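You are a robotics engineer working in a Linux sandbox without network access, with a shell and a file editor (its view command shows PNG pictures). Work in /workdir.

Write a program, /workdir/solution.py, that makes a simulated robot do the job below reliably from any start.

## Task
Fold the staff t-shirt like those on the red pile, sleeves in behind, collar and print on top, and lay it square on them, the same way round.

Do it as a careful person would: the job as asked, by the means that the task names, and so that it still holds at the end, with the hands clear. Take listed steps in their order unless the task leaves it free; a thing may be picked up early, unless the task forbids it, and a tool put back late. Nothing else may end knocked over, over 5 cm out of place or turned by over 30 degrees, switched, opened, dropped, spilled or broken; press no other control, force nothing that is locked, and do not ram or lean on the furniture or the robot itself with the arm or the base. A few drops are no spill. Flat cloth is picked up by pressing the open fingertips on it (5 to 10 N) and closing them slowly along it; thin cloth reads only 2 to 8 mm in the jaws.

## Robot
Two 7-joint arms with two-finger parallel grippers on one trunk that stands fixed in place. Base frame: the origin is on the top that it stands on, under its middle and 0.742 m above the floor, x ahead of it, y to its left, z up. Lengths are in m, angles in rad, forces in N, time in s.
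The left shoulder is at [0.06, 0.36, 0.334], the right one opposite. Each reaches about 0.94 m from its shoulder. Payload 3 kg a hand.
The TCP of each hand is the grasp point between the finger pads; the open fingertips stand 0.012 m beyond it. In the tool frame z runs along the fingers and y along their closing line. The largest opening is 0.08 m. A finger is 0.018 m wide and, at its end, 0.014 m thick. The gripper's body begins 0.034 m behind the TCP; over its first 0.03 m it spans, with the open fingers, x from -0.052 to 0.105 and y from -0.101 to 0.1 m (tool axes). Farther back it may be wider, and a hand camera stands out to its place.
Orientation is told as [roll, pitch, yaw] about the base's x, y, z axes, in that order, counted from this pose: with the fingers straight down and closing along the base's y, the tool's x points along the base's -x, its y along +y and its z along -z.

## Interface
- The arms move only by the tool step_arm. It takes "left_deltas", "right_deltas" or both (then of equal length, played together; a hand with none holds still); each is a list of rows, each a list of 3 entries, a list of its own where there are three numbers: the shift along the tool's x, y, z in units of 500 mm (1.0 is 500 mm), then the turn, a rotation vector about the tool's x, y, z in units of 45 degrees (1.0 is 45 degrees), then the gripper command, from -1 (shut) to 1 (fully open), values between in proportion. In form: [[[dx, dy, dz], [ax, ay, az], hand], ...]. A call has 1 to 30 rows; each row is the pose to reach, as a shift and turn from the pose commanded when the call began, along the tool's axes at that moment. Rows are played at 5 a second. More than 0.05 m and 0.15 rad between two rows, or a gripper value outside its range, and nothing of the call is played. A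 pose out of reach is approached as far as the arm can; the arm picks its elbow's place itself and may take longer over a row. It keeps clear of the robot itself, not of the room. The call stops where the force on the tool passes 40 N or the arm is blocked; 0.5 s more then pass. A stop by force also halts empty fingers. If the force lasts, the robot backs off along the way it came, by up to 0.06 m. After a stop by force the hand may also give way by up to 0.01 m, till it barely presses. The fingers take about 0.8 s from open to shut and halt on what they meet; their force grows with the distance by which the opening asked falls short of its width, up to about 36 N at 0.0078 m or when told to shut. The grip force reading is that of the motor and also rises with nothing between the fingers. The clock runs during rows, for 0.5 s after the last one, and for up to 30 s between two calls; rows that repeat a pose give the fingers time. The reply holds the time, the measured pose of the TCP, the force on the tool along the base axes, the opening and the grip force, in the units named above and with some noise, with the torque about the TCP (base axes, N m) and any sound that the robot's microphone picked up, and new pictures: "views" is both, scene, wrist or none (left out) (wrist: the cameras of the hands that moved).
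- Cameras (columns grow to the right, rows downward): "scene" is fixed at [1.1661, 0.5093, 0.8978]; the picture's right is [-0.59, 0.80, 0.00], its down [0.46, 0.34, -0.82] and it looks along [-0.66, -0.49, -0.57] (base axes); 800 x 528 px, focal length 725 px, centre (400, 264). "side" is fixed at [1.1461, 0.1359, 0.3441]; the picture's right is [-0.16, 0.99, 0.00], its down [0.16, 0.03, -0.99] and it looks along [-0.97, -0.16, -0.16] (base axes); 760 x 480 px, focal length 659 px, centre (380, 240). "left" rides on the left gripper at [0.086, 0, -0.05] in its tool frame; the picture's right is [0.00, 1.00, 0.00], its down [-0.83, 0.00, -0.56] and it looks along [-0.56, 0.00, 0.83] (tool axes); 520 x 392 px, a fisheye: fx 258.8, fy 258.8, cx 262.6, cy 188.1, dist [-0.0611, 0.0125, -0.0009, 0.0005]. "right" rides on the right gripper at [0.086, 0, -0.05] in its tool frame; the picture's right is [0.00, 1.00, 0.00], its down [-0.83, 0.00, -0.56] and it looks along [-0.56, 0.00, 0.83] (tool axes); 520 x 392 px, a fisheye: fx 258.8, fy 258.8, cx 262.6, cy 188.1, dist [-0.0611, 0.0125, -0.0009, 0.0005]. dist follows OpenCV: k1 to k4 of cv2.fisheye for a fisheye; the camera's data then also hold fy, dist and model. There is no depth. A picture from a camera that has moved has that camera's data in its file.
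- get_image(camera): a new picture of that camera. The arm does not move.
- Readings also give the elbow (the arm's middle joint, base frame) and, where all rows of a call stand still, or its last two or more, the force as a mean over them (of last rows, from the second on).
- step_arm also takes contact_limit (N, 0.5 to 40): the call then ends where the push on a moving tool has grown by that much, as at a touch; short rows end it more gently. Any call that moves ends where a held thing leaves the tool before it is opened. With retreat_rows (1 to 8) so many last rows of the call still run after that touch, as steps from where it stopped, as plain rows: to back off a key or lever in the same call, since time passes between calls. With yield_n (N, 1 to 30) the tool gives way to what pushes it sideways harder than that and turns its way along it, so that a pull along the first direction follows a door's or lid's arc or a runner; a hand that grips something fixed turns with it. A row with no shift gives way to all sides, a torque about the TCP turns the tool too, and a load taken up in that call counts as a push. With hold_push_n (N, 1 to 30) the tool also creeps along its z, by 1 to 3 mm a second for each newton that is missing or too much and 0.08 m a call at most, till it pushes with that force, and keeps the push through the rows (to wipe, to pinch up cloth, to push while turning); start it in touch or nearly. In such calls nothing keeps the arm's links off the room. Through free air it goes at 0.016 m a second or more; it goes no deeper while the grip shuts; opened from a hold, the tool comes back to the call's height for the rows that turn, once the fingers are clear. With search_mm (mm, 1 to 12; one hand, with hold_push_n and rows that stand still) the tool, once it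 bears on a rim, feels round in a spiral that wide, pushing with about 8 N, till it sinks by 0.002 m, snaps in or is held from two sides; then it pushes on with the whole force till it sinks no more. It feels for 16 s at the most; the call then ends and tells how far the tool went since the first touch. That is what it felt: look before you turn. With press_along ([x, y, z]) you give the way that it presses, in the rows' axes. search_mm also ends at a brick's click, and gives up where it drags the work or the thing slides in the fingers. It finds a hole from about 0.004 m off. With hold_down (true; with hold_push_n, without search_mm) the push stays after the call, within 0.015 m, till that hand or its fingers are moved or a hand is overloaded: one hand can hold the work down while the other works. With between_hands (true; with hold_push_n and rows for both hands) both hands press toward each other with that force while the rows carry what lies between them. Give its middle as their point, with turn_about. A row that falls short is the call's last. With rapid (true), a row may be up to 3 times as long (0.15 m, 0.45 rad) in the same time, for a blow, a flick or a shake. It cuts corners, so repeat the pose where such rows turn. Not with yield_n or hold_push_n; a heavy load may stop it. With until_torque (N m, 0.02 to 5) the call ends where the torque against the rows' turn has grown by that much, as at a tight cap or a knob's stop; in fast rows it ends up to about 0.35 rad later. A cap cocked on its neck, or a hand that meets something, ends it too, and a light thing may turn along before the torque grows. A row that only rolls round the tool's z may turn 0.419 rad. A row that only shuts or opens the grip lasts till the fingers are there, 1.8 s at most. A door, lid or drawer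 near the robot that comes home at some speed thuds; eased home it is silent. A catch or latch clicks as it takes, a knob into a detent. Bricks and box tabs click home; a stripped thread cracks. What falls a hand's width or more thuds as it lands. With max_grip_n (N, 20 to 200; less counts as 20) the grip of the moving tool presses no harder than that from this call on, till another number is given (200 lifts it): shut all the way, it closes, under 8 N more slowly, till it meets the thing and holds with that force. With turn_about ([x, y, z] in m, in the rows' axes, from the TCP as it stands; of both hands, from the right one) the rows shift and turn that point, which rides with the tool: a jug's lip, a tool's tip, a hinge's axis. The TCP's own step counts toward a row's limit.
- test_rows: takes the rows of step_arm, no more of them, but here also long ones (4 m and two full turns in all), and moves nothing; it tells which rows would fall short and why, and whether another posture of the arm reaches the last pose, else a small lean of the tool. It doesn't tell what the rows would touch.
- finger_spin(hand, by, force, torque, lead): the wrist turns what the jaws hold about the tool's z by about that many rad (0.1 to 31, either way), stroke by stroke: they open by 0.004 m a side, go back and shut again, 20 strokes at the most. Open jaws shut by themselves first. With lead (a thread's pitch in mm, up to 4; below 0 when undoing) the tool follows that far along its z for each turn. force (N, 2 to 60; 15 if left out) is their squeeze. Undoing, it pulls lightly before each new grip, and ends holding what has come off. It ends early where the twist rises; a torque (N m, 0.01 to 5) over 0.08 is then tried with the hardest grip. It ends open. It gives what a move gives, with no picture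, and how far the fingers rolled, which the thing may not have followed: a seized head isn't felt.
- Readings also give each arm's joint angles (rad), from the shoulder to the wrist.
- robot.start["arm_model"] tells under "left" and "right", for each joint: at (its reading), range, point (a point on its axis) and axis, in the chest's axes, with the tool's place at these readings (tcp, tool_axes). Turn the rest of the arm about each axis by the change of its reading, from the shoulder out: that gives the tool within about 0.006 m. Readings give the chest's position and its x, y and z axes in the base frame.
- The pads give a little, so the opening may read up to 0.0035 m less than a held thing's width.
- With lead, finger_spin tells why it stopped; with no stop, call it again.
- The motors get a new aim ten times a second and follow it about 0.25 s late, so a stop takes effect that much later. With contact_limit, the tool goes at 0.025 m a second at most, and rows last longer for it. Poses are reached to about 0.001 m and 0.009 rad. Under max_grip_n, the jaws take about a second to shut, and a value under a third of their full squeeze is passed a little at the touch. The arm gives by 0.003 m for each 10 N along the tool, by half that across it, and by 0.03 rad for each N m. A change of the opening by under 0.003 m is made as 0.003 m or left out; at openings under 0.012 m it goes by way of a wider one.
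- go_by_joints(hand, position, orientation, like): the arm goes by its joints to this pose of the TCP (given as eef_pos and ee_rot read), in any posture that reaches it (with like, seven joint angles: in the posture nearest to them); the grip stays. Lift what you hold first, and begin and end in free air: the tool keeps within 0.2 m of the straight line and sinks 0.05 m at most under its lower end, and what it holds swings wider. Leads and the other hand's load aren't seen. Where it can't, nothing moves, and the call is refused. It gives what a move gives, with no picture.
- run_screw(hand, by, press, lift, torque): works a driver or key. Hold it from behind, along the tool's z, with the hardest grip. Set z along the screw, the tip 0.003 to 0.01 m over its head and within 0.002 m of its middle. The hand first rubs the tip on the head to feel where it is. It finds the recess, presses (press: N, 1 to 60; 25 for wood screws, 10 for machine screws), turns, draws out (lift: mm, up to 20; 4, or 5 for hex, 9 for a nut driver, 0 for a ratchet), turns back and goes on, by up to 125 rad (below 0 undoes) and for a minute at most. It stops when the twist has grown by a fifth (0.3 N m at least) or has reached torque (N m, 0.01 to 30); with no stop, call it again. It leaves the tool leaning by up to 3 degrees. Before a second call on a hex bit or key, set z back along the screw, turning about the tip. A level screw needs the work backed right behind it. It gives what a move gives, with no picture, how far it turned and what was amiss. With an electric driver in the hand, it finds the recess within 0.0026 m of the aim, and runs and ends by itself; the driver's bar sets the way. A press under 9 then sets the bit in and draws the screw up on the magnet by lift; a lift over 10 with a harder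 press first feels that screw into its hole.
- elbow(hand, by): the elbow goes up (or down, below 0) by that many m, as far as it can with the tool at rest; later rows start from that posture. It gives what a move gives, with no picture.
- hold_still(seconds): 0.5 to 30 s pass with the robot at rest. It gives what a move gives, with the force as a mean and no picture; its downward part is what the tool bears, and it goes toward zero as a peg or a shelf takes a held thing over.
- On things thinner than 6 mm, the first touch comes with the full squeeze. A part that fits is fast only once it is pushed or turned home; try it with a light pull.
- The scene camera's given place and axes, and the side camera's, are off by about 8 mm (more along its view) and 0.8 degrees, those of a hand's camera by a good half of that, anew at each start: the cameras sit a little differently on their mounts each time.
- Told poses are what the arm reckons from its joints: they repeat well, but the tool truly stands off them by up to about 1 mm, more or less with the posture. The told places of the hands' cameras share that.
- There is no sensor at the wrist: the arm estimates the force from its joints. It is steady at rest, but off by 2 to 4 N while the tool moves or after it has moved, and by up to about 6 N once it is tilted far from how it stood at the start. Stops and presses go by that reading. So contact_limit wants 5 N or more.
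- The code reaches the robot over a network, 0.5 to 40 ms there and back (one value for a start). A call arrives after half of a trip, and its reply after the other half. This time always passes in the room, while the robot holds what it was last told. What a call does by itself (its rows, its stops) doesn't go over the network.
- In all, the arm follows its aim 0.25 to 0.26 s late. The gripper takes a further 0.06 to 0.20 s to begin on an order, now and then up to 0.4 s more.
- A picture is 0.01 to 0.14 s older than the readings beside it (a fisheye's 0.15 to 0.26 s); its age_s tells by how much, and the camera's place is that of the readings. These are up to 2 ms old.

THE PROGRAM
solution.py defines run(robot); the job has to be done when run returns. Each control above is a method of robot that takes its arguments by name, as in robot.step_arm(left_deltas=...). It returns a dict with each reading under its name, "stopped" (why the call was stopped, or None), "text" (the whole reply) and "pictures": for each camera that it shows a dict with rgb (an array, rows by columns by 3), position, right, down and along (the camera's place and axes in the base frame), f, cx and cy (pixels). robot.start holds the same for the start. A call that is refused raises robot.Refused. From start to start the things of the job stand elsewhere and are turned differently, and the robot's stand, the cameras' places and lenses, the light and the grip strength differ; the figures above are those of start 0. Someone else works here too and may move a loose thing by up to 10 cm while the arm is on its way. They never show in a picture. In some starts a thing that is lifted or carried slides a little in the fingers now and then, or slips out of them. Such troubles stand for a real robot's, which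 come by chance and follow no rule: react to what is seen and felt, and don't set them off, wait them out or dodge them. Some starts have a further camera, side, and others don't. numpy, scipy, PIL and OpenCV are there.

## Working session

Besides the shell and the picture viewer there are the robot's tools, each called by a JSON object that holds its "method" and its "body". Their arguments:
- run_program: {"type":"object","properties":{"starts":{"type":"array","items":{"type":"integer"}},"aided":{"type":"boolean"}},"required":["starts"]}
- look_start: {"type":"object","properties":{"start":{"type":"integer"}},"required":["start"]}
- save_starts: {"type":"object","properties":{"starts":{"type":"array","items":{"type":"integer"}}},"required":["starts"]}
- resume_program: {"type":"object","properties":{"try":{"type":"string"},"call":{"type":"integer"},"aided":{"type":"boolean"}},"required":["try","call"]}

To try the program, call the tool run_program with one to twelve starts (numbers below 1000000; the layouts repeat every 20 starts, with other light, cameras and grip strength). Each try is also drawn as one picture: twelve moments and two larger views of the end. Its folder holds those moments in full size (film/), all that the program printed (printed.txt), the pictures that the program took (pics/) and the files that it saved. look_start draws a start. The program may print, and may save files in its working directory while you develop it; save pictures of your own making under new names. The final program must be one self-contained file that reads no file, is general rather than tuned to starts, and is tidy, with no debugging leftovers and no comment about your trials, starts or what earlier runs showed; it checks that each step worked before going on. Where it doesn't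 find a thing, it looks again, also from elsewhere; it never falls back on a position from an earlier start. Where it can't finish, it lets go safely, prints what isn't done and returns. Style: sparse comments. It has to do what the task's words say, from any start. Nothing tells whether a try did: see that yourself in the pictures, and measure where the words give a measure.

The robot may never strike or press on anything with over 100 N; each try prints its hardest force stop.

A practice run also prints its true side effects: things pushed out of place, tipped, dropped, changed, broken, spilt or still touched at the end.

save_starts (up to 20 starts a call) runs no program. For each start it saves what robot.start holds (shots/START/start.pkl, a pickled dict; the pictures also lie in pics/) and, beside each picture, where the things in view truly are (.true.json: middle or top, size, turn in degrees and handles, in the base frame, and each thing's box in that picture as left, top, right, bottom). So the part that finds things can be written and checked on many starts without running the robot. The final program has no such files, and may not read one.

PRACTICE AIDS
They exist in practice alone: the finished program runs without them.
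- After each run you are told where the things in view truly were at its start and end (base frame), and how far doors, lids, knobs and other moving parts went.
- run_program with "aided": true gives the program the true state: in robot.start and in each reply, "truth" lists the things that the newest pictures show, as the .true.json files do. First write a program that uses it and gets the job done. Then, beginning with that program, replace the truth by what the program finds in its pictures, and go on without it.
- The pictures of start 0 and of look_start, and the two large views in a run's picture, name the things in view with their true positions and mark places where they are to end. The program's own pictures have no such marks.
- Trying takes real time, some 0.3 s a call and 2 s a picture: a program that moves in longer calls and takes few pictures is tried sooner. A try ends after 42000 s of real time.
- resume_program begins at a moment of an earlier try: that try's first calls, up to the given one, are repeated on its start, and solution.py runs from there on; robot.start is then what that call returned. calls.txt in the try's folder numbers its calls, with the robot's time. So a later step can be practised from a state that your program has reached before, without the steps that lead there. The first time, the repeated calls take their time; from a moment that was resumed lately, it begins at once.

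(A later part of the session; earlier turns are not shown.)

View /workdir/v/a.jpg

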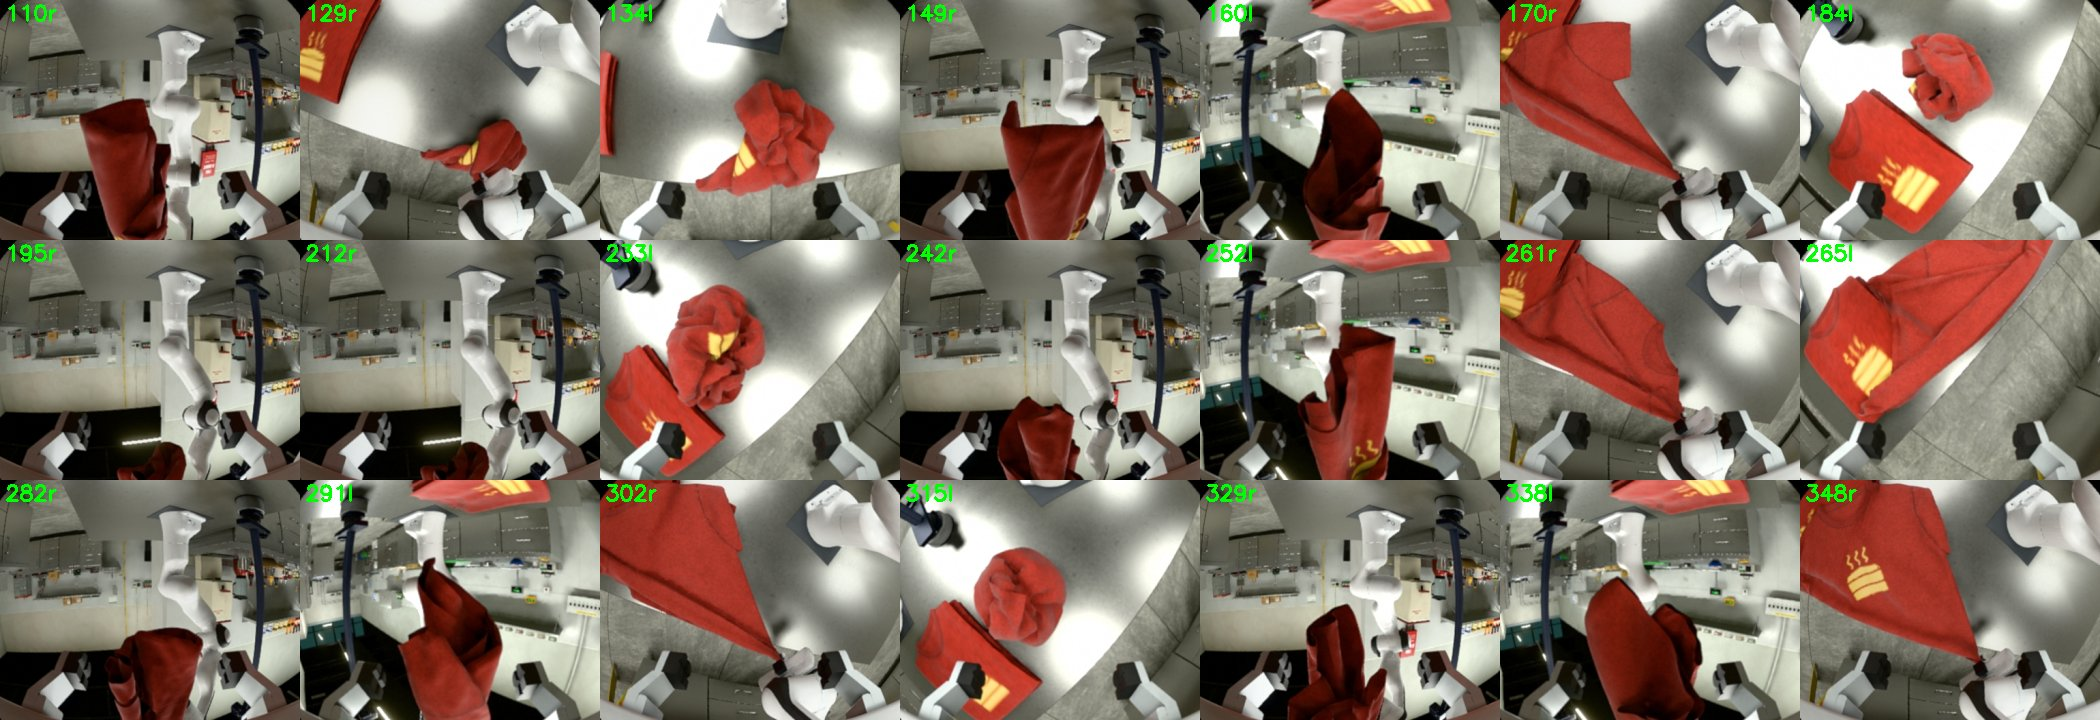

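```bash
cd /workdir && wc -l dev/motion.py dev/sight.py dev/plan.py dev/job.py solution.py
```

```text
   171 dev/motion.py
   236 dev/sight.py
   143 dev/plan.py
   539 dev/job.py
  1067 solution.py
  2156 total
```

```bash
cd /workdir && sed -n 1,420p dev/job.py
```

```text
HANG = np.array([0.38, 0.0, 1.04])
HANG_YAW = {"left": 0.55, "right": 3.54}
BACK_LENGTH = 0.66
HEM = 0.052
DIAGONAL = 0.732
SEAM = 0.23
EMPTY = 0.0006
BOTH_LAYERS = 0.0055
ATTEMPTS = 8
PATS = np.array([(-0.11, 0.115), (0.02, 0.115), (0.14, 0.115), (0.14, 0.05),
                 (0.14, -0.05), (0.14, -0.115), (0.02, -0.115), (-0.11, -0.115)])
LOOKOUTS = np.array([[(0.5, 0.3, 0), (0.4, -0.14, 0)], [(0.35, 0.62, 0), (0.45, -0.5, 0)],
                     [(0.62, 0.2, 0), (0.3, -0.2, 0)]])


class Job:
    def __init__(self, robot):
        self.arms = Arms(robot)
        self.trim = {h: np.zeros(3) for h in HANDS}
        self.idle = dict.fromkeys(HANDS, 0.0)
        self.table, self.heights = -0.005, []
        self.pile = self.home = self.brink = None
        self.spread_on = self.folded = None
        self.attempt, self.laid = 0, False

    def holds(self, hand):
        return self.arms.aim[hand][2] == 0

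    def has_cloth(self, hand):
        return self.holds(hand) and EMPTY <= self.arms.width(hand) < 0.025

    def insist(self, complaint, errors, limits):
        """Limits widen a little with each attempt."""
        log('insist',complaint,np.array(errors,float),np.array(limits))  #dev
        if np.any(np.greater(errors, np.multiply(limits, 1 + 0.06 * self.attempt))):
            raise Setback(complaint)
        if VAR.get('force','#') in complaint: VAR.pop('force'); raise Setback('FORCED '+complaint)  #dev

    def go(self, *steps, **options):
        if not self.arms.move(*steps, **options):
            raise Setback(self.arms.reading["stopped"] or "a pose was out of reach")
        if any(self.holds(h) and not self.has_cloth(h) for h in HANDS):
            raise Setback("the shirt is not in the fingers")

    def set_jaws(self, hands, opening):
        for _ in range(3):
            if self.arms.move({h: (None, None, opening) for h in hands}, views='both' * (opening == 0)):
                return

    def route(self, *stations):
        """Steps through stations {hand: (position, yaw, tilt)}, each hand leaning as its arm needs."""
        now = {h: (p, *yaw_and_tilt(turn)) for h, (p, turn, _) in self.arms.aim.items()
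               if any(h in s for s in stations)}
        paths = {h: [] for h in now}
        for station in stations:
            legs = {}
            for h, old in now.items():
                now[h] = (*station[h], *(None, old[1], np.zeros(3))[len(station[h]):]) if h in station else old
                legs[h] = [(p, easy_yaw(h, p, yaw), tilt) for p, yaw, tilt in (old, now[h])]
            count = np.ceil(max(max(length(b[0] - a[0]) / 0.069, abs(b[1] - a[1]) / 0.45, 1) for a, b in legs.values()))
            for h, leg in legs.items():
                for f in np.arange(1, count + 1) / count:
                    p, yaw, tilt = (a + f * (b - a) for a, b in zip(*leg))
                    paths[h].append((p if f == 1 or self.holds(h) else kept_clear(h, p), yaw, tilt))
        poses = {h: [None if h in paths else self.arms.aim[h]] * max(map(len, paths.values())) for h in HANDS}
        for h in sorted(paths, reverse=True) * len(paths):
            poses[h] = leaning_path(h, paths[h], poses[OTHER[h]], self.pile)
        return [dict(zip(paths, step)) for step in zip(*(poses[h] for h in paths))]

    def overhead(self, hand, target, height, yaw=None, beyond=0.12):
        ahead = toward(bearing(hand, target) if yaw is None else yaw)
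        reach = (target - SHOULDER[hand]) * LEVEL
        place = kept_clear(hand, target + height * UP - unit(reach) * excess(length(reach) - 0.56))
        p, turn = camera_pose(place, target + beyond * height * ahead, np.cross(UP, ahead))
        return (p, *yaw_and_tilt(turn))

    def photograph(self, hands, *steps):
        self.go(*steps, {"rows": 2, **{h: () for h in hands}}, views="both", **FAST)  #dev
        #final self.go(*steps, {"rows": 2, **{h: () for h in hands}}, views="wrist", **FAST)
        return [View(self.arms.reading["pictures"][h], self.trim[h]) for h in hands]

    def look(self, station):
        """Pictures from the hands of a station; any other free hand goes aside."""
        free = [h for h in HANDS if not self.holds(h)]
        rise = {h: (self.arms.place(h) * LEVEL + 0.24 * UP,) for h in free if self.arms.place(h)[2] < 0.2}
        aside = {h: (np.array([0.36, 0.69 * SIDE[h], 0.36]), -0.3 * SIDE[h]) for h in free}
        steps = self.route(*filter(None, [rise, aside | station]))
        steps[-1] = {h: (*pose, 0.08) for h, pose in steps[-1].items()}
        views = self.photograph(list(station), *steps) if station else self.go(*steps, **FAST)
        self.arms.raise_elbows(free)
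        return views

    def look_at(self, target, way=None):
        hand = min(HANDS, key=lambda h: self.holds(h) + abs(length((target - SHOULDER[h]) * LEVEL) - 0.4))
        yaw = None if way is None else np.clip(way, *bearing(hand, target) + np.array([-0.6, 0.6]))
        return self.look({hand: self.overhead(hand, target, 0.48, yaw, 0.22)})

    def search(self, name, find):
        views = []
        for left, right in LOOKOUTS:
            views += self.look({"left": self.overhead("left", left, 0.58),
                                "right": self.overhead("right", right, 0.62)})
            found = find(views)
            if found is not None:
                return found, views
        raise Setback(f"{name} is not in view")

    def pinch(self, grips, opening, slack=0.15, inward=0.0, thickness=EMPTY):
        """Pinch up cloth at {hand: (point, yaw)}; a hand leans only about its closing line."""
        twist, tilt = (m.ravel() for m in np.meshgrid(np.linspace(-slack, slack, 13), np.linspace(-0.64, 0.64, 33)))
        options = {}
        for h, (p, yaw) in grips.items():
            p = p * LEVEL + (self.table + PILE_HEIGHT * (pile_gap(self.pile, p) < 0.02) + 0.016) * UP
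            turns = spin((yaw + twist)[:, None] * UP) @ DOWNWARD @ spin(tilt[:, None] * [0, 1, 0])
            cost = 0.1 * tilt ** 2 + 0.02 * (twist / slack) ** 2 + 0.2 * excess(abs(wound(h, p, yaw + twist)) - 2.4)
            options[h] = (p, turns, cost + 0.5 * strain(h, p + 0.06 * UP, turns, self.pile))
        chosen = best_pair(options, self.pile, self.arms.aim)
        log('pinch',{h:(np.round(options[h][0]-.016*UP,3).tolist(),*np.round([grips[h][1],twist[i],tilt[i],strain(h,options[h][0],options[h][1][i],self.pile)],2).tolist()) for h,i in chosen.items()})  #dev
        for h, i in chosen.items():
            spot, turn = options[h][0] + inward * abs(twist[i]), options[h][1][i]
            self.go(*self.route({h: (kept_clear(h, spot + 0.134 * UP), *yaw_and_tilt(turn))}), **FAST)
            self.arms.raise_elbows([h], 0.06)
            self.go({h: (spot + 0.064 * UP, turn, opening)}, {h: (spot + 0.026 * UP,), "step": 0.013}, **FAST)
            self.touch(h)
        if thickness == EMPTY:
            self.set_jaws(grips, 0.0)
        for h in grips:
            for again in range(2):
                if self.holds(h) and self.arms.width(h) >= thickness:
                    break
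                if self.holds(h):
                    log('MISSED',h)  #dev
                    self.set_jaws([h], opening + 0.01 * again)
                self.press_and_shut(h)
        self.go()

    def touch(self, hand):
        self.idle[hand] = -self.arms.aim[hand][1][:, 2] @ self.arms.reading[hand + "_force"]
        lowest = self.arms.place(hand) * LEVEL + (self.table - 0.005) * UP
        self.arms.move({hand: (lowest,)}, step=0.004, contact_limit=5)
        if length(self.arms.reading[hand + "_force"]) > 18:
            self.arms.move({hand: (self.arms.place(hand) + 0.0015 * UP,)})

    def press_and_shut(self, hand):
        push = float(np.clip(8 + self.idle[hand], 6.5, 10))
        if not self.arms.move({"rows": 5, hand: ()}, {hand: (None, None, 0.0)}, hold_push_n=push, views='both'):
            self.set_jaws([hand], 0.0)

    def locate_pile(self):
        """Seen from two opposite ways, the print also shows how far each camera sits off its told place."""
        rough, survey = self.search("the pile", lambda views: find_pile(views, self.table))
        target = rough(0.03, 0, PILE_HEIGHT)
        views = [self.look({"right": self.overhead("right", target, 0.44, bearing("right", target) + turn)})[0]
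                 for turn in (-0.6, np.pi - 0.6)]
        views += self.look({"left": self.overhead("left", rough(0.07), 0.48)})
        marks = [find_print(*plan_view([v], self.table + PILE_HEIGHT), rough(PILE_PRINT)) for v in views]
        if any(mark is None for mark in marks) or np.ptp(marks, axis=0).max() > 0.06:
            raise Setback("the views of the pile do not agree")
        for h, i in (("right", 0), ("left", 2)):
            self.trim[h] += ((marks[0] + marks[1]) / 2 - marks[i]) @ views[i].axes
        views = [View(v.camera, self.trim[h]) for v, h in zip(views + survey, ("right", "right", "left", *HANDS))]
        piles = [find_pile([v], self.table) or rough for v in views[:2]]
        log('trim',self.trim,*[(p.origin.round(4),round(np.degrees(p.angle),1),0) for p in piles])  #dev
        self.pile = Frame((piles[0].origin + piles[1].origin) / 2, heading(piles[0].a + piles[1].a))
        self.brink = find_brink(views, self.pile)

    def pinch_tip(self):
        """The left hand takes the heap by a tip that sticks out; returns the heap's middle."""
        heap, _ = self.search("the shirt", lambda views: loose_cloth(views, self.pile))
        found = sorted(tips(heap), key=lambda t: self.brink.local(t[0])[0] > 0.01 or pile_gap(self.pile, t[0]) < 0.035)
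        tip, out = found[self.attempt // 2 % len(found)]
        heap = loose_cloth(self.look({"left": self.overhead("left", tip - 0.03 * out, 0.42)}), self.pile)
        if heap is None:
            raise Setback("the shirt is no longer where it was seen")
        tip, out = min(tips(heap), key=lambda t: length(t[0] - tip))
        self.pinch({"left": (GRID[heap][length(GRID[heap] - tip) < 0.04].mean(0), heading(-out))}, 0.06, slack=1.1)
        self.heights.append(self.arms.place("left")[2] - 0.016)
        self.table = self.pile.origin[2] = min(self.heights)
        return GRID[heap].mean(0)

    def pinch_folded(self):
        """Hung by both layers on the right near its fold, a folded shirt has the left sleeve's corner lowest."""
        shirt, self.folded = self.folded, None
        on_pile = pile_gap(self.pile, shirt(0.2, 0.06)) < -0.03
        spots = shirt(0.315, [-0.105]) if on_pile else shirt(0.22, np.linspace(-0.09, -0.04, 11))
        gap = pile_gap(self.pile, spots)
        spot = spots[excess(0.07 - np.maximum(gap, -2.5 * gap)).argmin()]
        self.look({})
        yaw = min(heading(shirt.l), heading(-shirt.l), key=lambda yaw: abs(wound("right", spot, yaw) - 0.6))
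        self.pinch({"right": (spot, yaw)}, 0.064, thickness=BOTH_LAYERS)
        return spot

    def hang(self, hand, middle):
        self.look({})
        p, tilt = self.arms.place(hand), 1.45 * toward(bearing(hand, HANG) - np.pi / 2)
        self.go(*self.route({hand: ((p + middle) / 2 * LEVEL + max(p[2], 0.25) * UP,)},
                            {hand: (middle * LEVEL + max(p[2], 0.65) * UP, HANG_YAW[hand])},
                            {hand: (HANG, HANG_YAW[hand], tilt)}), **FAST)

    def take_lowest(self, hand):
        eye, ways = HANG * LEVEL + 0.265 * UP, toward(-SIDE[hand] * np.radians([92, 148, 120]))
        poses = [camera_pose(eye - 0.31 * way, eye + 0.065 * UP, np.cross(UP, way)) for way in ways]
        for lower in (0, 0.2, 0.4):
            if lower:
                self.go({OTHER[hand]: (HANG - lower * UP,)})
            views = [self.photograph([hand], {hand: pose})[0] for pose in poses]
            corner, bulge = lowest_corner(views, eye + 0.035 * UP)
            log('corner',corner,bulge)  #dev
            if corner is not None:
                break
        else:
            raise Setback("no hanging corner is in view")
        spot = corner + 0.024 * UP
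        for way in ways[::-1]:
            turn = spin(1.6 * np.cross(way, UP)) @ down(heading(way))
            self.go({hand: (spot - 0.11 * way, turn)}, {hand: (spot + 0.008 * way,), "step": 0.025}, **FAST)
            self.set_jaws([hand], 0.0)
            if self.has_cloth(hand):
                return length(self.arms.place(OTHER[hand]) - spot), bulge
            self.go({hand: (None, None, 0.08)}, {hand: (spot - 0.11 * way,)})
        raise Setback("the hanging corner was missed")

    def hand_over(self, hand, span):
        """The upper hand goes down past the lower one and lets go."""
        def ends(slope):
            arm = (span / 2 - 0.025) * np.array([0, np.cos(slope), SIDE[hand] * np.sin(slope)])
            return {h: (HANG - 0.4 * UP + SIDE[h] * arm, -SIDE[h] * np.pi / 2) for h in HANDS}

        self.go(*self.route(ends(0), ends(-0.7)), views='scene', **FAST)
        self.set_jaws([hand], 0.08)

    def swing_clear(self, hand, bulge):
        """Drawn away from the loose sleeve, the diagonal lets it swing clear underneath."""
        shifts = {OTHER[hand]: (0.3, 0, -0.62)}
        if bulge @ toward(3.6) < 0.035:
            shifts = {hand: (0.14, -0.03 * SIDE[hand], -0.1), OTHER[hand]: (-0.14, 0.07 * SIDE[hand], -0.72)}
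        log('swing',hand,len(shifts),bulge@toward(3.6))  #dev
        self.go(*self.route({h: (HANG + s, *yaw_and_tilt(self.arms.aim[h][1])) for h, s in shifts.items()}), views='scene')

    def push_pile(self, hand, goal):
        """The fingertips push the pile's far end towards the other hand."""
        way = -SIDE[hand] * self.pile.l
        start, end = (pile(0.11, 0.151 * SIDE[hand], 0.023) for pile in (self.pile, goal))
        backhand = hand == "left" and abs(wound(hand, end, heading(-way))) < 2.4
        turn = spin(-(0.6 if backhand else 0.12) * self.pile.a) @ down(heading(-way if backhand else way))
        self.go(*self.route({hand: (start - 0.04 * way + 0.16 * UP, *yaw_and_tilt(turn))}), **FAST)
        sag = self.arms.place(hand) - self.arms.measured(hand)[0]
        beside = start - 0.04 * way + sag
        self.arms.move({hand: (beside + 0.08 * UP, turn, 0.025), "step": 0.03}, {hand: (beside,)},
                       {hand: (start + sag,)}, {hand: (end + sag,)}, step=0.009, views='both')
        self.go({hand: (self.arms.place(hand) - 0.035 * way + 0.015 * UP,)})
        views = self.look({"right": self.overhead("right", goal(0.03, 0, PILE_HEIGHT), 0.44)})
        self.pile = find_pile(views, self.table, goal(PILE_PRINT)) or goal
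        log('slid',*[np.array([*f.local(self.pile.origin),np.degrees(wrap(self.pile.angle-f.angle))]).round(3) for f in (goal,self.home)])  #dev
        self.look({})

    def fetch_pile(self):
        """A pile whose far corner is out of the left hand's reach is turned nearer until the job is done."""
        beyond = length((self.pile(0.147, -0.14) - SHOULDER["left"]) * LEVEL) - 0.918
        if beyond > 0.025 and not self.home:
            self.home = self.pile
            turned = Frame(self.pile(-0.16), self.pile.angle + beyond / 0.31)
            self.push_pile("right", Frame(turned(0.16), turned.angle))

    def put_pile_back(self):
        for _ in range(2):
            if self.home and self.home.local(self.pile(0.11))[1] > 0.02:
                self.look({})
                self.push_pile("left", self.home)

    def take_diagonal(self):
        """The lowest point of a hanging shirt is a corner; hung by a sleeve, it is the opposite hem corner."""
        middle = HANG if any(map(self.holds, HANDS)) else self.pinch_folded() if self.folded else self.pinch_tip()
        for _ in range(3):
            hand = next(filter(self.holds, HANDS))
            self.hang(hand, middle)
            if hand == "left":
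                self.fetch_pile()
            (span, bulge), middle = self.take_lowest(OTHER[hand]), HANG
            log('span',span)  #dev
            if span > 0.66:
                self.swing_clear(hand, bulge)
                return max(span + 0.022, DIAGONAL)
            self.hand_over(hand, span)
        raise Setback("the shirt does not hang free")

    def spread(self, diagonal):
        """Taut between a sleeve and the opposite hem corner, the shirt is swept onto the table, shoulders first."""
        run = spreading_site(self.pile, self.brink)
        sleeve = run(0.17, 0.25, 0.04 + 0.03 * (pile_gap(self.pile, run(0.17, 0.25)) < 0.04))
        ways = toward(run.angle - np.arange(1.25, 1.6, 0.03))
        rays = sleeve + np.linspace(0.47, diagonal - 0.02, 9)[:, None, None] * ways
        along, across = run.local(rays[:-1])
        cost = awkward("right", rays[:-1]) + 2 * excess(self.brink.local(rays[-1])[0] + 0.13)
        cost += 0.05 * across - 0.3 * along
        i, j = np.unravel_index(cost.argmin(), cost.shape)
        ray, rest = rays[:, j], rays[i, j]
        log('spread',run.origin,np.degrees(run.angle),length(self.arms.place("left") - self.arms.place("right")),np.array(run.local(ray[-1])),np.array(run.local(rest)))  #dev

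        def hold(*places):
            return {h: (p, run.angle + turn) for h, p, turn in zip(HANDS, places, (-np.pi / 2, np.pi / 2))}

        def taut(p, slope=0.5):
            return hold(p, p + diagonal * (np.sin(slope) * UP - np.cos(slope) * run.l))

        self.go(*self.route(hold(run(0.05, 0.27, 0.58), run(0.05, -0.39, 0.64)), taut(run(-0.09, 0.2, 0.31))), **FAST)
        self.arms.raise_elbows(HANDS)
        steps = self.route(taut(run(-0.11, 0.2, 0.258)), taut(run(-0.015, 0.217, 0.218)), taut(sleeve))
        self.go(steps[0] | {"rows": 3}, *steps[1:], views='scene', **FAST)
        self.go(*self.route({"right": (ray[-3] + 0.27 * UP,)}, {"right": (ray[-1] + 0.1 * UP,)},
                            {"right": (rest + 0.05 * UP,)}), step=0.045)
        self.set_jaws(["right"], 0.08)
        return Frame(run(0.013, 0.005), run.angle - 0.33)

    def look_at_collar(self, site):
        cloth = loose_cloth(self.look_at(site(0.03, -0.01), site.angle), self.pile)
        found = None if cloth is None else find_collar(cloth, site)
        if found: log('neck',found[0].origin,np.degrees(found[0].angle),np.array(site.local(found[0].origin)),*[e[58] for e in found[1]])  #dev
        return found or (None, None)

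    def release_sleeve(self, site):
        """The sleeve is kept for another sweep unless both shoulders lie open."""
        neck, edges = self.look_at_collar(site)
        p = self.arms.place("left")
        if not neck or neck.local(p)[1] < 0.235:
            if neck or self.attempt % 2:
                inward = kept_clear("left", p - 0.12 * self.brink.a + 0.03 * UP)
                self.go({"left": (inward,)}, {"left": (None, None, 0.08)})
            raise Setback("the shirt did not spread out")
        slope = wrap(heading(edges[1][45] - edges[1][8]) - neck.angle + np.pi / 2)
        log('slope',slope)  #dev
        if slope > 0.72 or slope < 0.27 and not self.attempt:
            raise Setback("a shoulder is tucked under")
        seam = Frame(edges[0][0], heading(edges[0][50] - edges[0][5]))
        along, across = seam.local(p)
        log('sleeve',along,across,neck.local(p)[1])  #dev
        self.go({"left": (seam(max(along, 0.24), min(across, -0.022), p[2]),)}, step=0.015)
        # The loosened fingers stroke the sleeve's pleat off the shoulder.
        p = self.arms.place("left") - 0.016 * UP
        self.arms.move({"left": (p, None, 0.016)}, {"left": (p + 0.08 * toward(site.angle + 0.33),)}, step=0.012)
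        self.set_jaws(["left"], 0.08)

    def take_shoulders(self, site, next_site):
        neck, edges = self.look_at_collar(site)
        if not neck:
            raise Setback("the collar does not lie open")
        grips, flips, i = {}, {}, round(0.145 / CELL)
        for h, edge in zip(HANDS, edges):
            inward = heading(edge[i + 6] - edge[i - 12]) - SIDE[h] * np.pi / 2
            p = edge[i] + 0.018 * toward(inward)
            poses = (p, inward), (next_site(SHOULDER_DROP, SIDE[h] * SHOULDER_GRIP), next_site.angle)
            flips[h] = min((0, np.pi * (h == "left")),
                           key=lambda flip: np.ptp([0, *(wound(h, q, yaw + flip) for q, yaw in poses)]))
            grips[h] = (p, inward + flips[h])
        self.pinch(grips, 0.05, slack=0.7, inward=0.022 * neck.a)
        log("flips",flips)  #dev
        self.spread_on = None
        return flips

    def halve(self, site, flips):
        """Hanging by its shoulders, the shirt is laid down hem first and then back over itself."""
        log('halve',site.origin,np.degrees(site.angle))  #dev

        def hold(along, up, tilt=0.35):
            return {h: (site(along, SIDE[h] * SHOULDER_GRIP, up), site.angle + flips[h], tilt * site.l) for h in HANDS}

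        planned, site = site, Frame(site(HEM, 0.022), site.angle)
        hanging = hold(0.08, 0.69, 0)
        rise = {h: (kept_clear(h, 0.8 * self.arms.place(h) + 0.2 * hanging[h][0] + 0.1 * UP),) for h in HANDS}
        self.go(*self.route(rise, hanging), **FAST)
        self.go(*self.route(hold(-0.03, 0.671)), {"rows": 5}, views='scene')
        self.arms.raise_elbows(HANDS)
        self.go(*self.route(hold(-0.03, 0.626), hold(0.12, 0.561), hold(0.24, 0.441)), step=0.03)
        corner = find_hem(common(self.photograph(HANDS), "cloth", GRID + (self.table + 0.004) * UP, unseen=1), planned)
        offset = corner - (HEM, SEAM)
        shift = np.clip(np.nan_to_num(offset), -0.04, 0.04)
        site = Frame(planned(*shift), site.angle)
        log('hem',corner,site.origin)  #dev
        end = hold(SHOULDER_DROP, 0.025, 0.4)
        for p, _, _ in end.values():
            p[2] += np.interp(pile_gap(self.pile, p), [0.04, 0.12, 0.14], [PILE_HEIGHT + 0.008, 0.012, 0])
        above = {h: (p + 0.015 * site.a + 0.05 * UP, *turn) for h, (p, *turn) in end.items()}
        self.go(*self.route(hold(0.395, 0.311, 0), hold(0.195, 0.21, 0.4), above, end), step=0.03, views='scene')
        self.arms.move({h: (self.arms.place(h) - 0.005 * SIDE[h] * site.l,) for h in HANDS})
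        self.set_jaws(HANDS, 0.04)
        self.folded = site
        self.insist("the hem does not lie straight", abs(np.nan_to_num(offset - shift, nan=0.025)), 0.022)

    def take_crease(self):
        """Both hands pinch both layers where the left side is to fold under; returns half the length."""
        site = self.folded
        views = self.look_at(site(0.18, 0.07))
        cloth, ink = plan_view(views, self.table + 0.012)
        middle, mask = find_print(cloth, ink, site(PRINT)), loose_cloth(views, self.pile)
        if middle is None or mask is None:
            # Face down, its right side lies on the left.
            self.folded = None if mask is None else Frame(site(0, 0.17), site.angle)
            raise Setback("the print is not on top")
        rim, horns = rim_and_horns(mask)
        expected = Frame(middle, site.angle)(HORN[0] - PRINT, HORN[1])
        horn = min(rim[horns], key=lambda p: length(p - expected), default=middle)
        log('horn',np.array(site.local(horn)),np.array(site.local(middle)))  #dev
        self.insist("the chest does not lie flat", np.abs(Frame(expected, site.angle).local(horn)), (0.032, 0.04))
        # A slant between collar and print is more shear than turn.
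        slant = wrap(heading(middle - horn) + np.arcsin(HORN[1] / length(middle - horn)) - site.angle)
        angle = site.angle + 0.3 * slant - 0.01
        neck = Frame(Frame(horn, angle)(*-HORN, self.table), angle)
        shirt = self.folded = Frame(neck(0, neck.local(middle)[1] / 2), angle)
        starts = shirt(0.15, CREASE + np.linspace(-0.02, 0.02, 5))
        fold = 0.15 + np.median(np.nan_to_num(run_out(cloth, starts, shirt.a, 0.28)))
        log('crease',shirt.origin,np.degrees(wrap(shirt.angle-site.angle)),np.array(site.local(shirt.origin)),fold,0.15+run_out(cloth, shirt(0.15, [-.14,0,.14]), shirt.a, 0.28),shirt.local(middle)[0])  #dev
        self.insist("the halved shirt is not as long as the pile", abs(fold - 0.005 - PILE_SIZE[0]), 0.03)
        near = np.clip(shirt.local(site(HEM + 0.026, CREASE))[0], 0.06, 0.088)
        grips = {"right": (shirt(near, CREASE), shirt.angle), "left": (shirt(fold - 0.03, CREASE), shirt.angle + np.pi)}
        self.pinch(grips, 0.064, thickness=BOTH_LAYERS)
        return fold / 2 - 0.002

    def follow_pile(self):
```

```bash
cd /workdir && sed -n 420,540p dev/job.py; cat dev/motion.py
```

```text
    def follow_pile(self):
        """The pile may have been moved since it was measured."""
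        views = self.photograph(["right"])
        seen = find_pile(views, self.table, self.pile(PILE_PRINT), 0.45)
        log('follow',seen and (np.round(self.pile.local(seen.origin),4),np.degrees(wrap(seen.angle-self.pile.angle))))  #dev
        if seen and length(seen.origin - self.pile.origin) + 0.2 * abs(wrap(seen.angle - self.pile.angle)) > 0.03:
            self.pile = seen

    def lay_on_pile(self, middle):
        """Hanging by one crease, the shirt tucks its far side under as it is laid out and back."""
        shirt, self.folded = Frame(self.folded(middle), self.folded.angle), None
        along = {h: shirt.local(self.arms.place(h))[0] + SIDE[h] * 0.002 for h in HANDS}
        lean = {h: yaw_and_tilt(self.arms.aim[h][1])[1] @ shirt.l + 0.15 * (h == "right") for h in HANDS}
        # The right hand is turned a little so that the collar does not curl under.
        yaw = {"left": np.pi, "right": 0.22}

        def hold(across, up, tilt=0.0, share=1.0, lead=0.0):
            turn = wrap(self.pile.angle - shirt.angle + 1) - 1
            f = Frame(shirt.origin + share * (self.pile.origin - shirt.origin), shirt.angle + share * turn)
            near = f(along["right"], across, PILE_HEIGHT + up)
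            far = near + (along["left"] - along["right"]) * toward(f.angle + np.arange(-lead, 0.6, 0.005))
            far = far[excess(length(far - SHOULDER["left"]) - 0.93).argmin()]
            return {h: (p, f.angle + yaw[h], lean[h] * f.l - tilt * f.a) for h, p in zip(HANDS, (far, near))}

        self.go(*self.route(hold(0.0, 0.3, share=0)), views='scene')
        self.go(*self.route(*[hold(0.03 + 0.21 * s, 0.54, share=s) for s in (0.15, 0.6, 1)]), views='both')
        self.follow_pile()
        self.go(*self.route(hold(0.16, 0.54)), step=0.025)
        self.arms.raise_elbows(HANDS)
        self.go(*self.route(hold(0.11, 0.51, lead=0.07)), {"rows": 3}, step=0.02)
        self.go(*self.route(hold(-0.037, 0.373, lead=0.085), hold(-0.128, 0.279, lead=0.113)), step=0.025, views='both')
        self.go(*self.route(hold(0.014, 0.126, 0.3), hold(0.114, 0.036, 0.5, lead=-0.02)), step=0.025, views='both')
        self.set_jaws(HANDS, 0.035)
        self.folded, self.laid = Frame(self.pile(-middle), self.pile.angle), True
        self.arms.move({h: (self.arms.place(h) - 0.07 * self.arms.aim[h][1][:, 2],) for h in HANDS}, step=0.02)

    def pat_edges(self):
        self.look({})
        for p in self.pile(*PATS.T, PILE_HEIGHT):
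            if awkward("right", p) < 0.04:
                yaw = self.pile.angle + np.pi / 2 * (wound("right", p, self.pile.angle) < 0.5)
                self.go(*self.route({"right": (p + 0.09 * UP, yaw)}, {"right": (p + 0.055 * UP, yaw)}), **FAST)
                self.arms.move({"right": (p + 0.005 * UP, None, 0.05)}, step=0.004, contact_limit=5)
                self.go({"right": (p + 0.09 * UP,)})

    def check_pile(self):
        views = self.look({"right": self.overhead("right", self.pile.origin, 0.5)})
        self.laid = False
        self.arms.robot.get_image(camera='side') if 'side' in self.arms.robot.start['pictures'] else 0  #dev
        cloth, ink = plan_view(views, self.table + PILE_HEIGHT + 0.013)
        middle = find_print(cloth, ink, self.folded(PRINT))
        if middle is None:
            raise Setback("the print is not on top of the pile")
        offset = np.subtract(self.folded.local(middle), (PRINT, 0))
        self.folded = Frame(self.folded(*offset), self.folded.angle)
        self.insist("the shirt is not in the middle of the pile", abs(offset), (0.033, 0.028))
        reach = [np.nan_to_num(side, nan=1).max() for side in sides(cloth, self.pile, 0.26)[2:]]
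        beyond = reach - PILE_SIZE[[1, 1, 0, 0]] / 2
        self.insist("the shirt sticks out over the pile", beyond, (0.031, 0.03, 0.035, 0.034))

    def fold_shirt(self):
        if not self.pile:
            self.locate_pile()
        site, self.spread_on = self.spread_on, None
        if not site:
            site = self.spread(self.take_diagonal())
            self.release_sleeve(site)
            self.spread_on = site
        next_site = halving_site(self.pile, self.brink)
        self.halve(next_site, self.take_shoulders(site, next_site))
        self.lay_on_pile(self.take_crease())
        with suppress(Setback):
            self.pat_edges()

    def regroup(self):
        """After a setback at most one hand keeps the shirt, and none if it still lies as last seen."""
        keeper = None if self.spread_on or self.folded else next(filter(self.has_cloth, HANDS), None)
        self.set_jaws([h for h in HANDS if h != keeper], 0.08)

    def let_go(self):
        for hand in filter(self.holds, HANDS):
            spot = halving_site(self.pile, self.brink)(0.15, 0.1)
            with suppress(Setback):
                self.look({})
                self.go(*self.route({hand: (spot + 0.85 * UP, HANG_YAW[hand])}, {hand: (spot + 0.5 * UP, 0.0)}))
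                self.arms.raise_elbows([hand])
                self.go(*self.route({hand: (spot + 0.14 * UP,)}))
            self.set_jaws([hand], 0.08)
        self.look({})

    def persevere(self):
        previous = None
        for self.attempt in range(ATTEMPTS):
            try:
                if not self.laid:
                    self.fold_shirt()
                self.check_pile()
                return True
            except (Setback, self.arms.robot.Refused) as setback:
                print(f"Attempt {self.attempt + 1}: {setback}.")
                log('SETBACK',self.attempt,setback)  #dev
                with suppress(Setback, self.arms.robot.Refused):
                    self.regroup()
                    if str(setback) == previous:
                        self.let_go()
                previous = None if str(setback) == previous else str(setback)
        return False


def run(robot):
    dev_setup(robot)  #dev
    job = Job(robot)
    if not job.persevere():
        print("Not done: the shirt does not lie neatly folded on the pile.")
        with suppress(Setback, robot.Refused):
            job.let_go()
    with suppress(Setback, robot.Refused):
        job.put_pile_back()
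    if job.home and length(job.pile.origin - job.home.origin) > 0.045:
        print("Not done: the pile is not back in its place.")
import re
from contextlib import suppress

import cv2
import numpy as np
from scipy import ndimage
from scipy.optimize import least_squares
from scipy.spatial.transform import Rotation

HANDS = ("left", "right")
OTHER = {"left": "right", "right": "left"}
SIDE = {"left": 1.0, "right": -1.0}
SHOULDER = {h: np.array([0.06, 0.36 * SIDE[h], 0.334]) for h in HANDS}
UP = np.array([0.0, 0.0, 1.0])
LEVEL = np.array([1.0, 1.0, 0.0])
DOWNWARD = np.diag([-1.0, 1.0, -1.0])
CAMERA_AT = np.array([0.086, 0.0, -0.05])
CAMERA_AXES = np.array([[0, 1, 0], [-0.8268, 0, -0.5625], [-0.5625, 0, 0.8268]]).T
FAST = dict(rapid=True, step=0.07, swing=0.24)


class Setback(Exception):
    pass


def unit(v):
    v = np.asarray(v, float)
    return v / (np.linalg.norm(v, axis=-1, keepdims=True) + 1e-12)


def length(v):
    return np.linalg.norm(v, axis=-1)


def heading(v):
    return np.arctan2(v[1], v[0])


def toward(angle):
    return np.stack([np.cos(angle), np.sin(angle), np.zeros_like(angle, float)], -1)


def wrap(angle, period=2 * np.pi):
    return (angle + period / 2) % period - period / 2


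def excess(x):
    return np.maximum(x, 0)


def spin(rotvec):
    return Rotation.from_rotvec(rotvec).as_matrix()


def down(yaw):
    return spin(yaw * UP) @ DOWNWARD


def bearing(hand, p):
    return heading(p - SHOULDER[hand])


def wound(hand, p, yaw):
    """How far the wrist is turned from the middle of its range."""
    return wrap(yaw - bearing(hand, p) + 0.785 * SIDE[hand])


def easy_yaw(hand, p, yaw):
    return bearing(hand, p) - 0.785 * SIDE[hand] + wound(hand, p, yaw)


def yaw_and_tilt(turn):
    tilt = unit(np.cross(-UP, turn[:, 2])) * np.arccos(min(1, -turn[2, 2]))
    return heading(spin(-tilt) @ turn[:, 1]) - np.pi / 2, tilt


def camera_pose(place, target, right):
    along = unit(np.subtract(target, place))
    right = unit(right - along * np.dot(right, along))
    axes = np.stack([right, np.cross(along, right), along], 1)
    turn = Rotation.from_matrix(axes @ CAMERA_AXES.T).as_matrix()
    return place - turn @ CAMERA_AT, turn


class Arms:
    """Plays steps of the form {hand: (position, orientation, opening)}; None keeps a value."""

    def __init__(self, robot):
        self.robot = robot
        self.reading = robot.start
        self.aim = {h: (*self.measured(h), 0.08 if self.width(h) > 0.02 else 0.0) for h in HANDS}

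    def measured(self, hand):
        turn = Rotation.from_euler("xyz", self.reading[hand + "_ee_rot"]).as_matrix()
        return np.array(self.reading[hand + "_eef_pos"]), turn @ DOWNWARD

    def place(self, hand):
        return self.aim[hand][0]

    def width(self, hand):
        return self.reading[hand + "_gripper_width"]

    def track(self, steps, step, swing):
        now = {h: self.aim[h] for h in HANDS if any(h in s for s in steps)}
        track = {h: [] for h in now}
        for s in steps:
            goal, turns, count = {}, {}, s.get("rows", 1)
            for h, old in now.items():
                new = (*s.get(h, ()), None, None, None)
                goal[h] = tuple(o if n is None else n for o, n in zip(old, new))
                turns[h] = Rotation.from_matrix(old[1].T @ goal[h][1]).as_rotvec()
                need = max(length(goal[h][0] - old[0]) / s.get("step", step), length(turns[h]) / swing)
                count = max(count, int(np.ceil(need - 0.01)))
            for h, (p, turn, opening) in now.items():
                track[h] += [(p + f * (goal[h][0] - p), turn @ spin(f * turns[h]), goal[h][2])
                             for f in np.arange(1, count + 1) / count]
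            now = goal
        return track

    def rows(self, track):
        rows = {}
        for h, poses in track.items():
            p, turn, _ = self.aim[h]
            rows[h + "_deltas"] = [[(turn.T @ (q - p) / 0.5).tolist(),
                                    (Rotation.from_matrix(turn.T @ r).as_rotvec() * 4 / np.pi).tolist(),
                                    opening / 0.04 - 1] for q, r, opening in poses[:30]]
        return rows

    def move(self, *steps, step=0.04, swing=0.13, views=None, **options):
        """True if the hands arrive; rows that fall a little short on the way are passed over."""
        misses = 0
        while steps:
            track = self.track(steps, step, swing)
            steps = [dict(zip(track, poses)) for poses in zip(*track.values())]
            shown = {"views": views} if views and len(steps) <= 30 else {}
            self.reading = self.robot.step_arm(**self.rows(track), **options, **shown)
            short = re.search(r"out of reach\D*(\d+)", self.reading["text"])
            played = min(int(short[1]) if short else 30, len(steps))
            reached, steps = steps[played - 1], steps[played:]
            for h, pose in reached.items():
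                moved = short or self.reading["stopped"] or "hold_push_n" in options
                self.aim[h] = (*self.measured(h), pose[2]) if moved else pose
            misses += bool(short)
            if self.reading["stopped"] or misses > 6:
                return False
            if short and any(length(self.place(h) - p) > (0.08 if steps else 0.03) for h, (p, _, _) in reached.items()):
                return False
            if short and steps and misses == 1:
                self.raise_elbows(HANDS)
        return True

    def untwist(self, hand):
        """An empty hand's arm goes back to its plain posture."""
        p, turn, opening = self.aim[hand]
        p, way = p + excess(0.24 - p[2]) * UP, bearing(hand, p)
        roll = SIDE[hand] * (easy_yaw(hand, p, yaw_and_tilt(turn)[0]) - way)
        self.reading = self.robot.go_by_joints(
            hand=hand, position=p.tolist(), like=[-SIDE[hand] * way, 0, 0, 2, 0, 1.4, roll],
            orientation=Rotation.from_matrix(turn @ DOWNWARD).as_euler("xyz").tolist())
        self.aim[hand] = (*self.measured(hand), opening)

    def raise_elbows(self, hands, slack=0.11):
        for h in hands:
            p, turn, opening = self.aim[h]
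            joints = self.reading[h + "_joint angles"]
            outward = unit(np.cross(UP, p - 0.207 * turn[:, 2] - SHOULDER[h]))
            with suppress(self.robot.Refused):
                if opening > 0.03 and p[2] > 0.1 and (abs(joints[2]) > 1.3 or abs(joints[4]) > 2.6 or joints[5] < -0.4):
                    self.untwist(h)
                elif abs((self.reading[h + "_elbow"] - SHOULDER[h]) @ outward) > slack:
                    self.reading = self.robot.elbow(hand=h, by=0.2)
```

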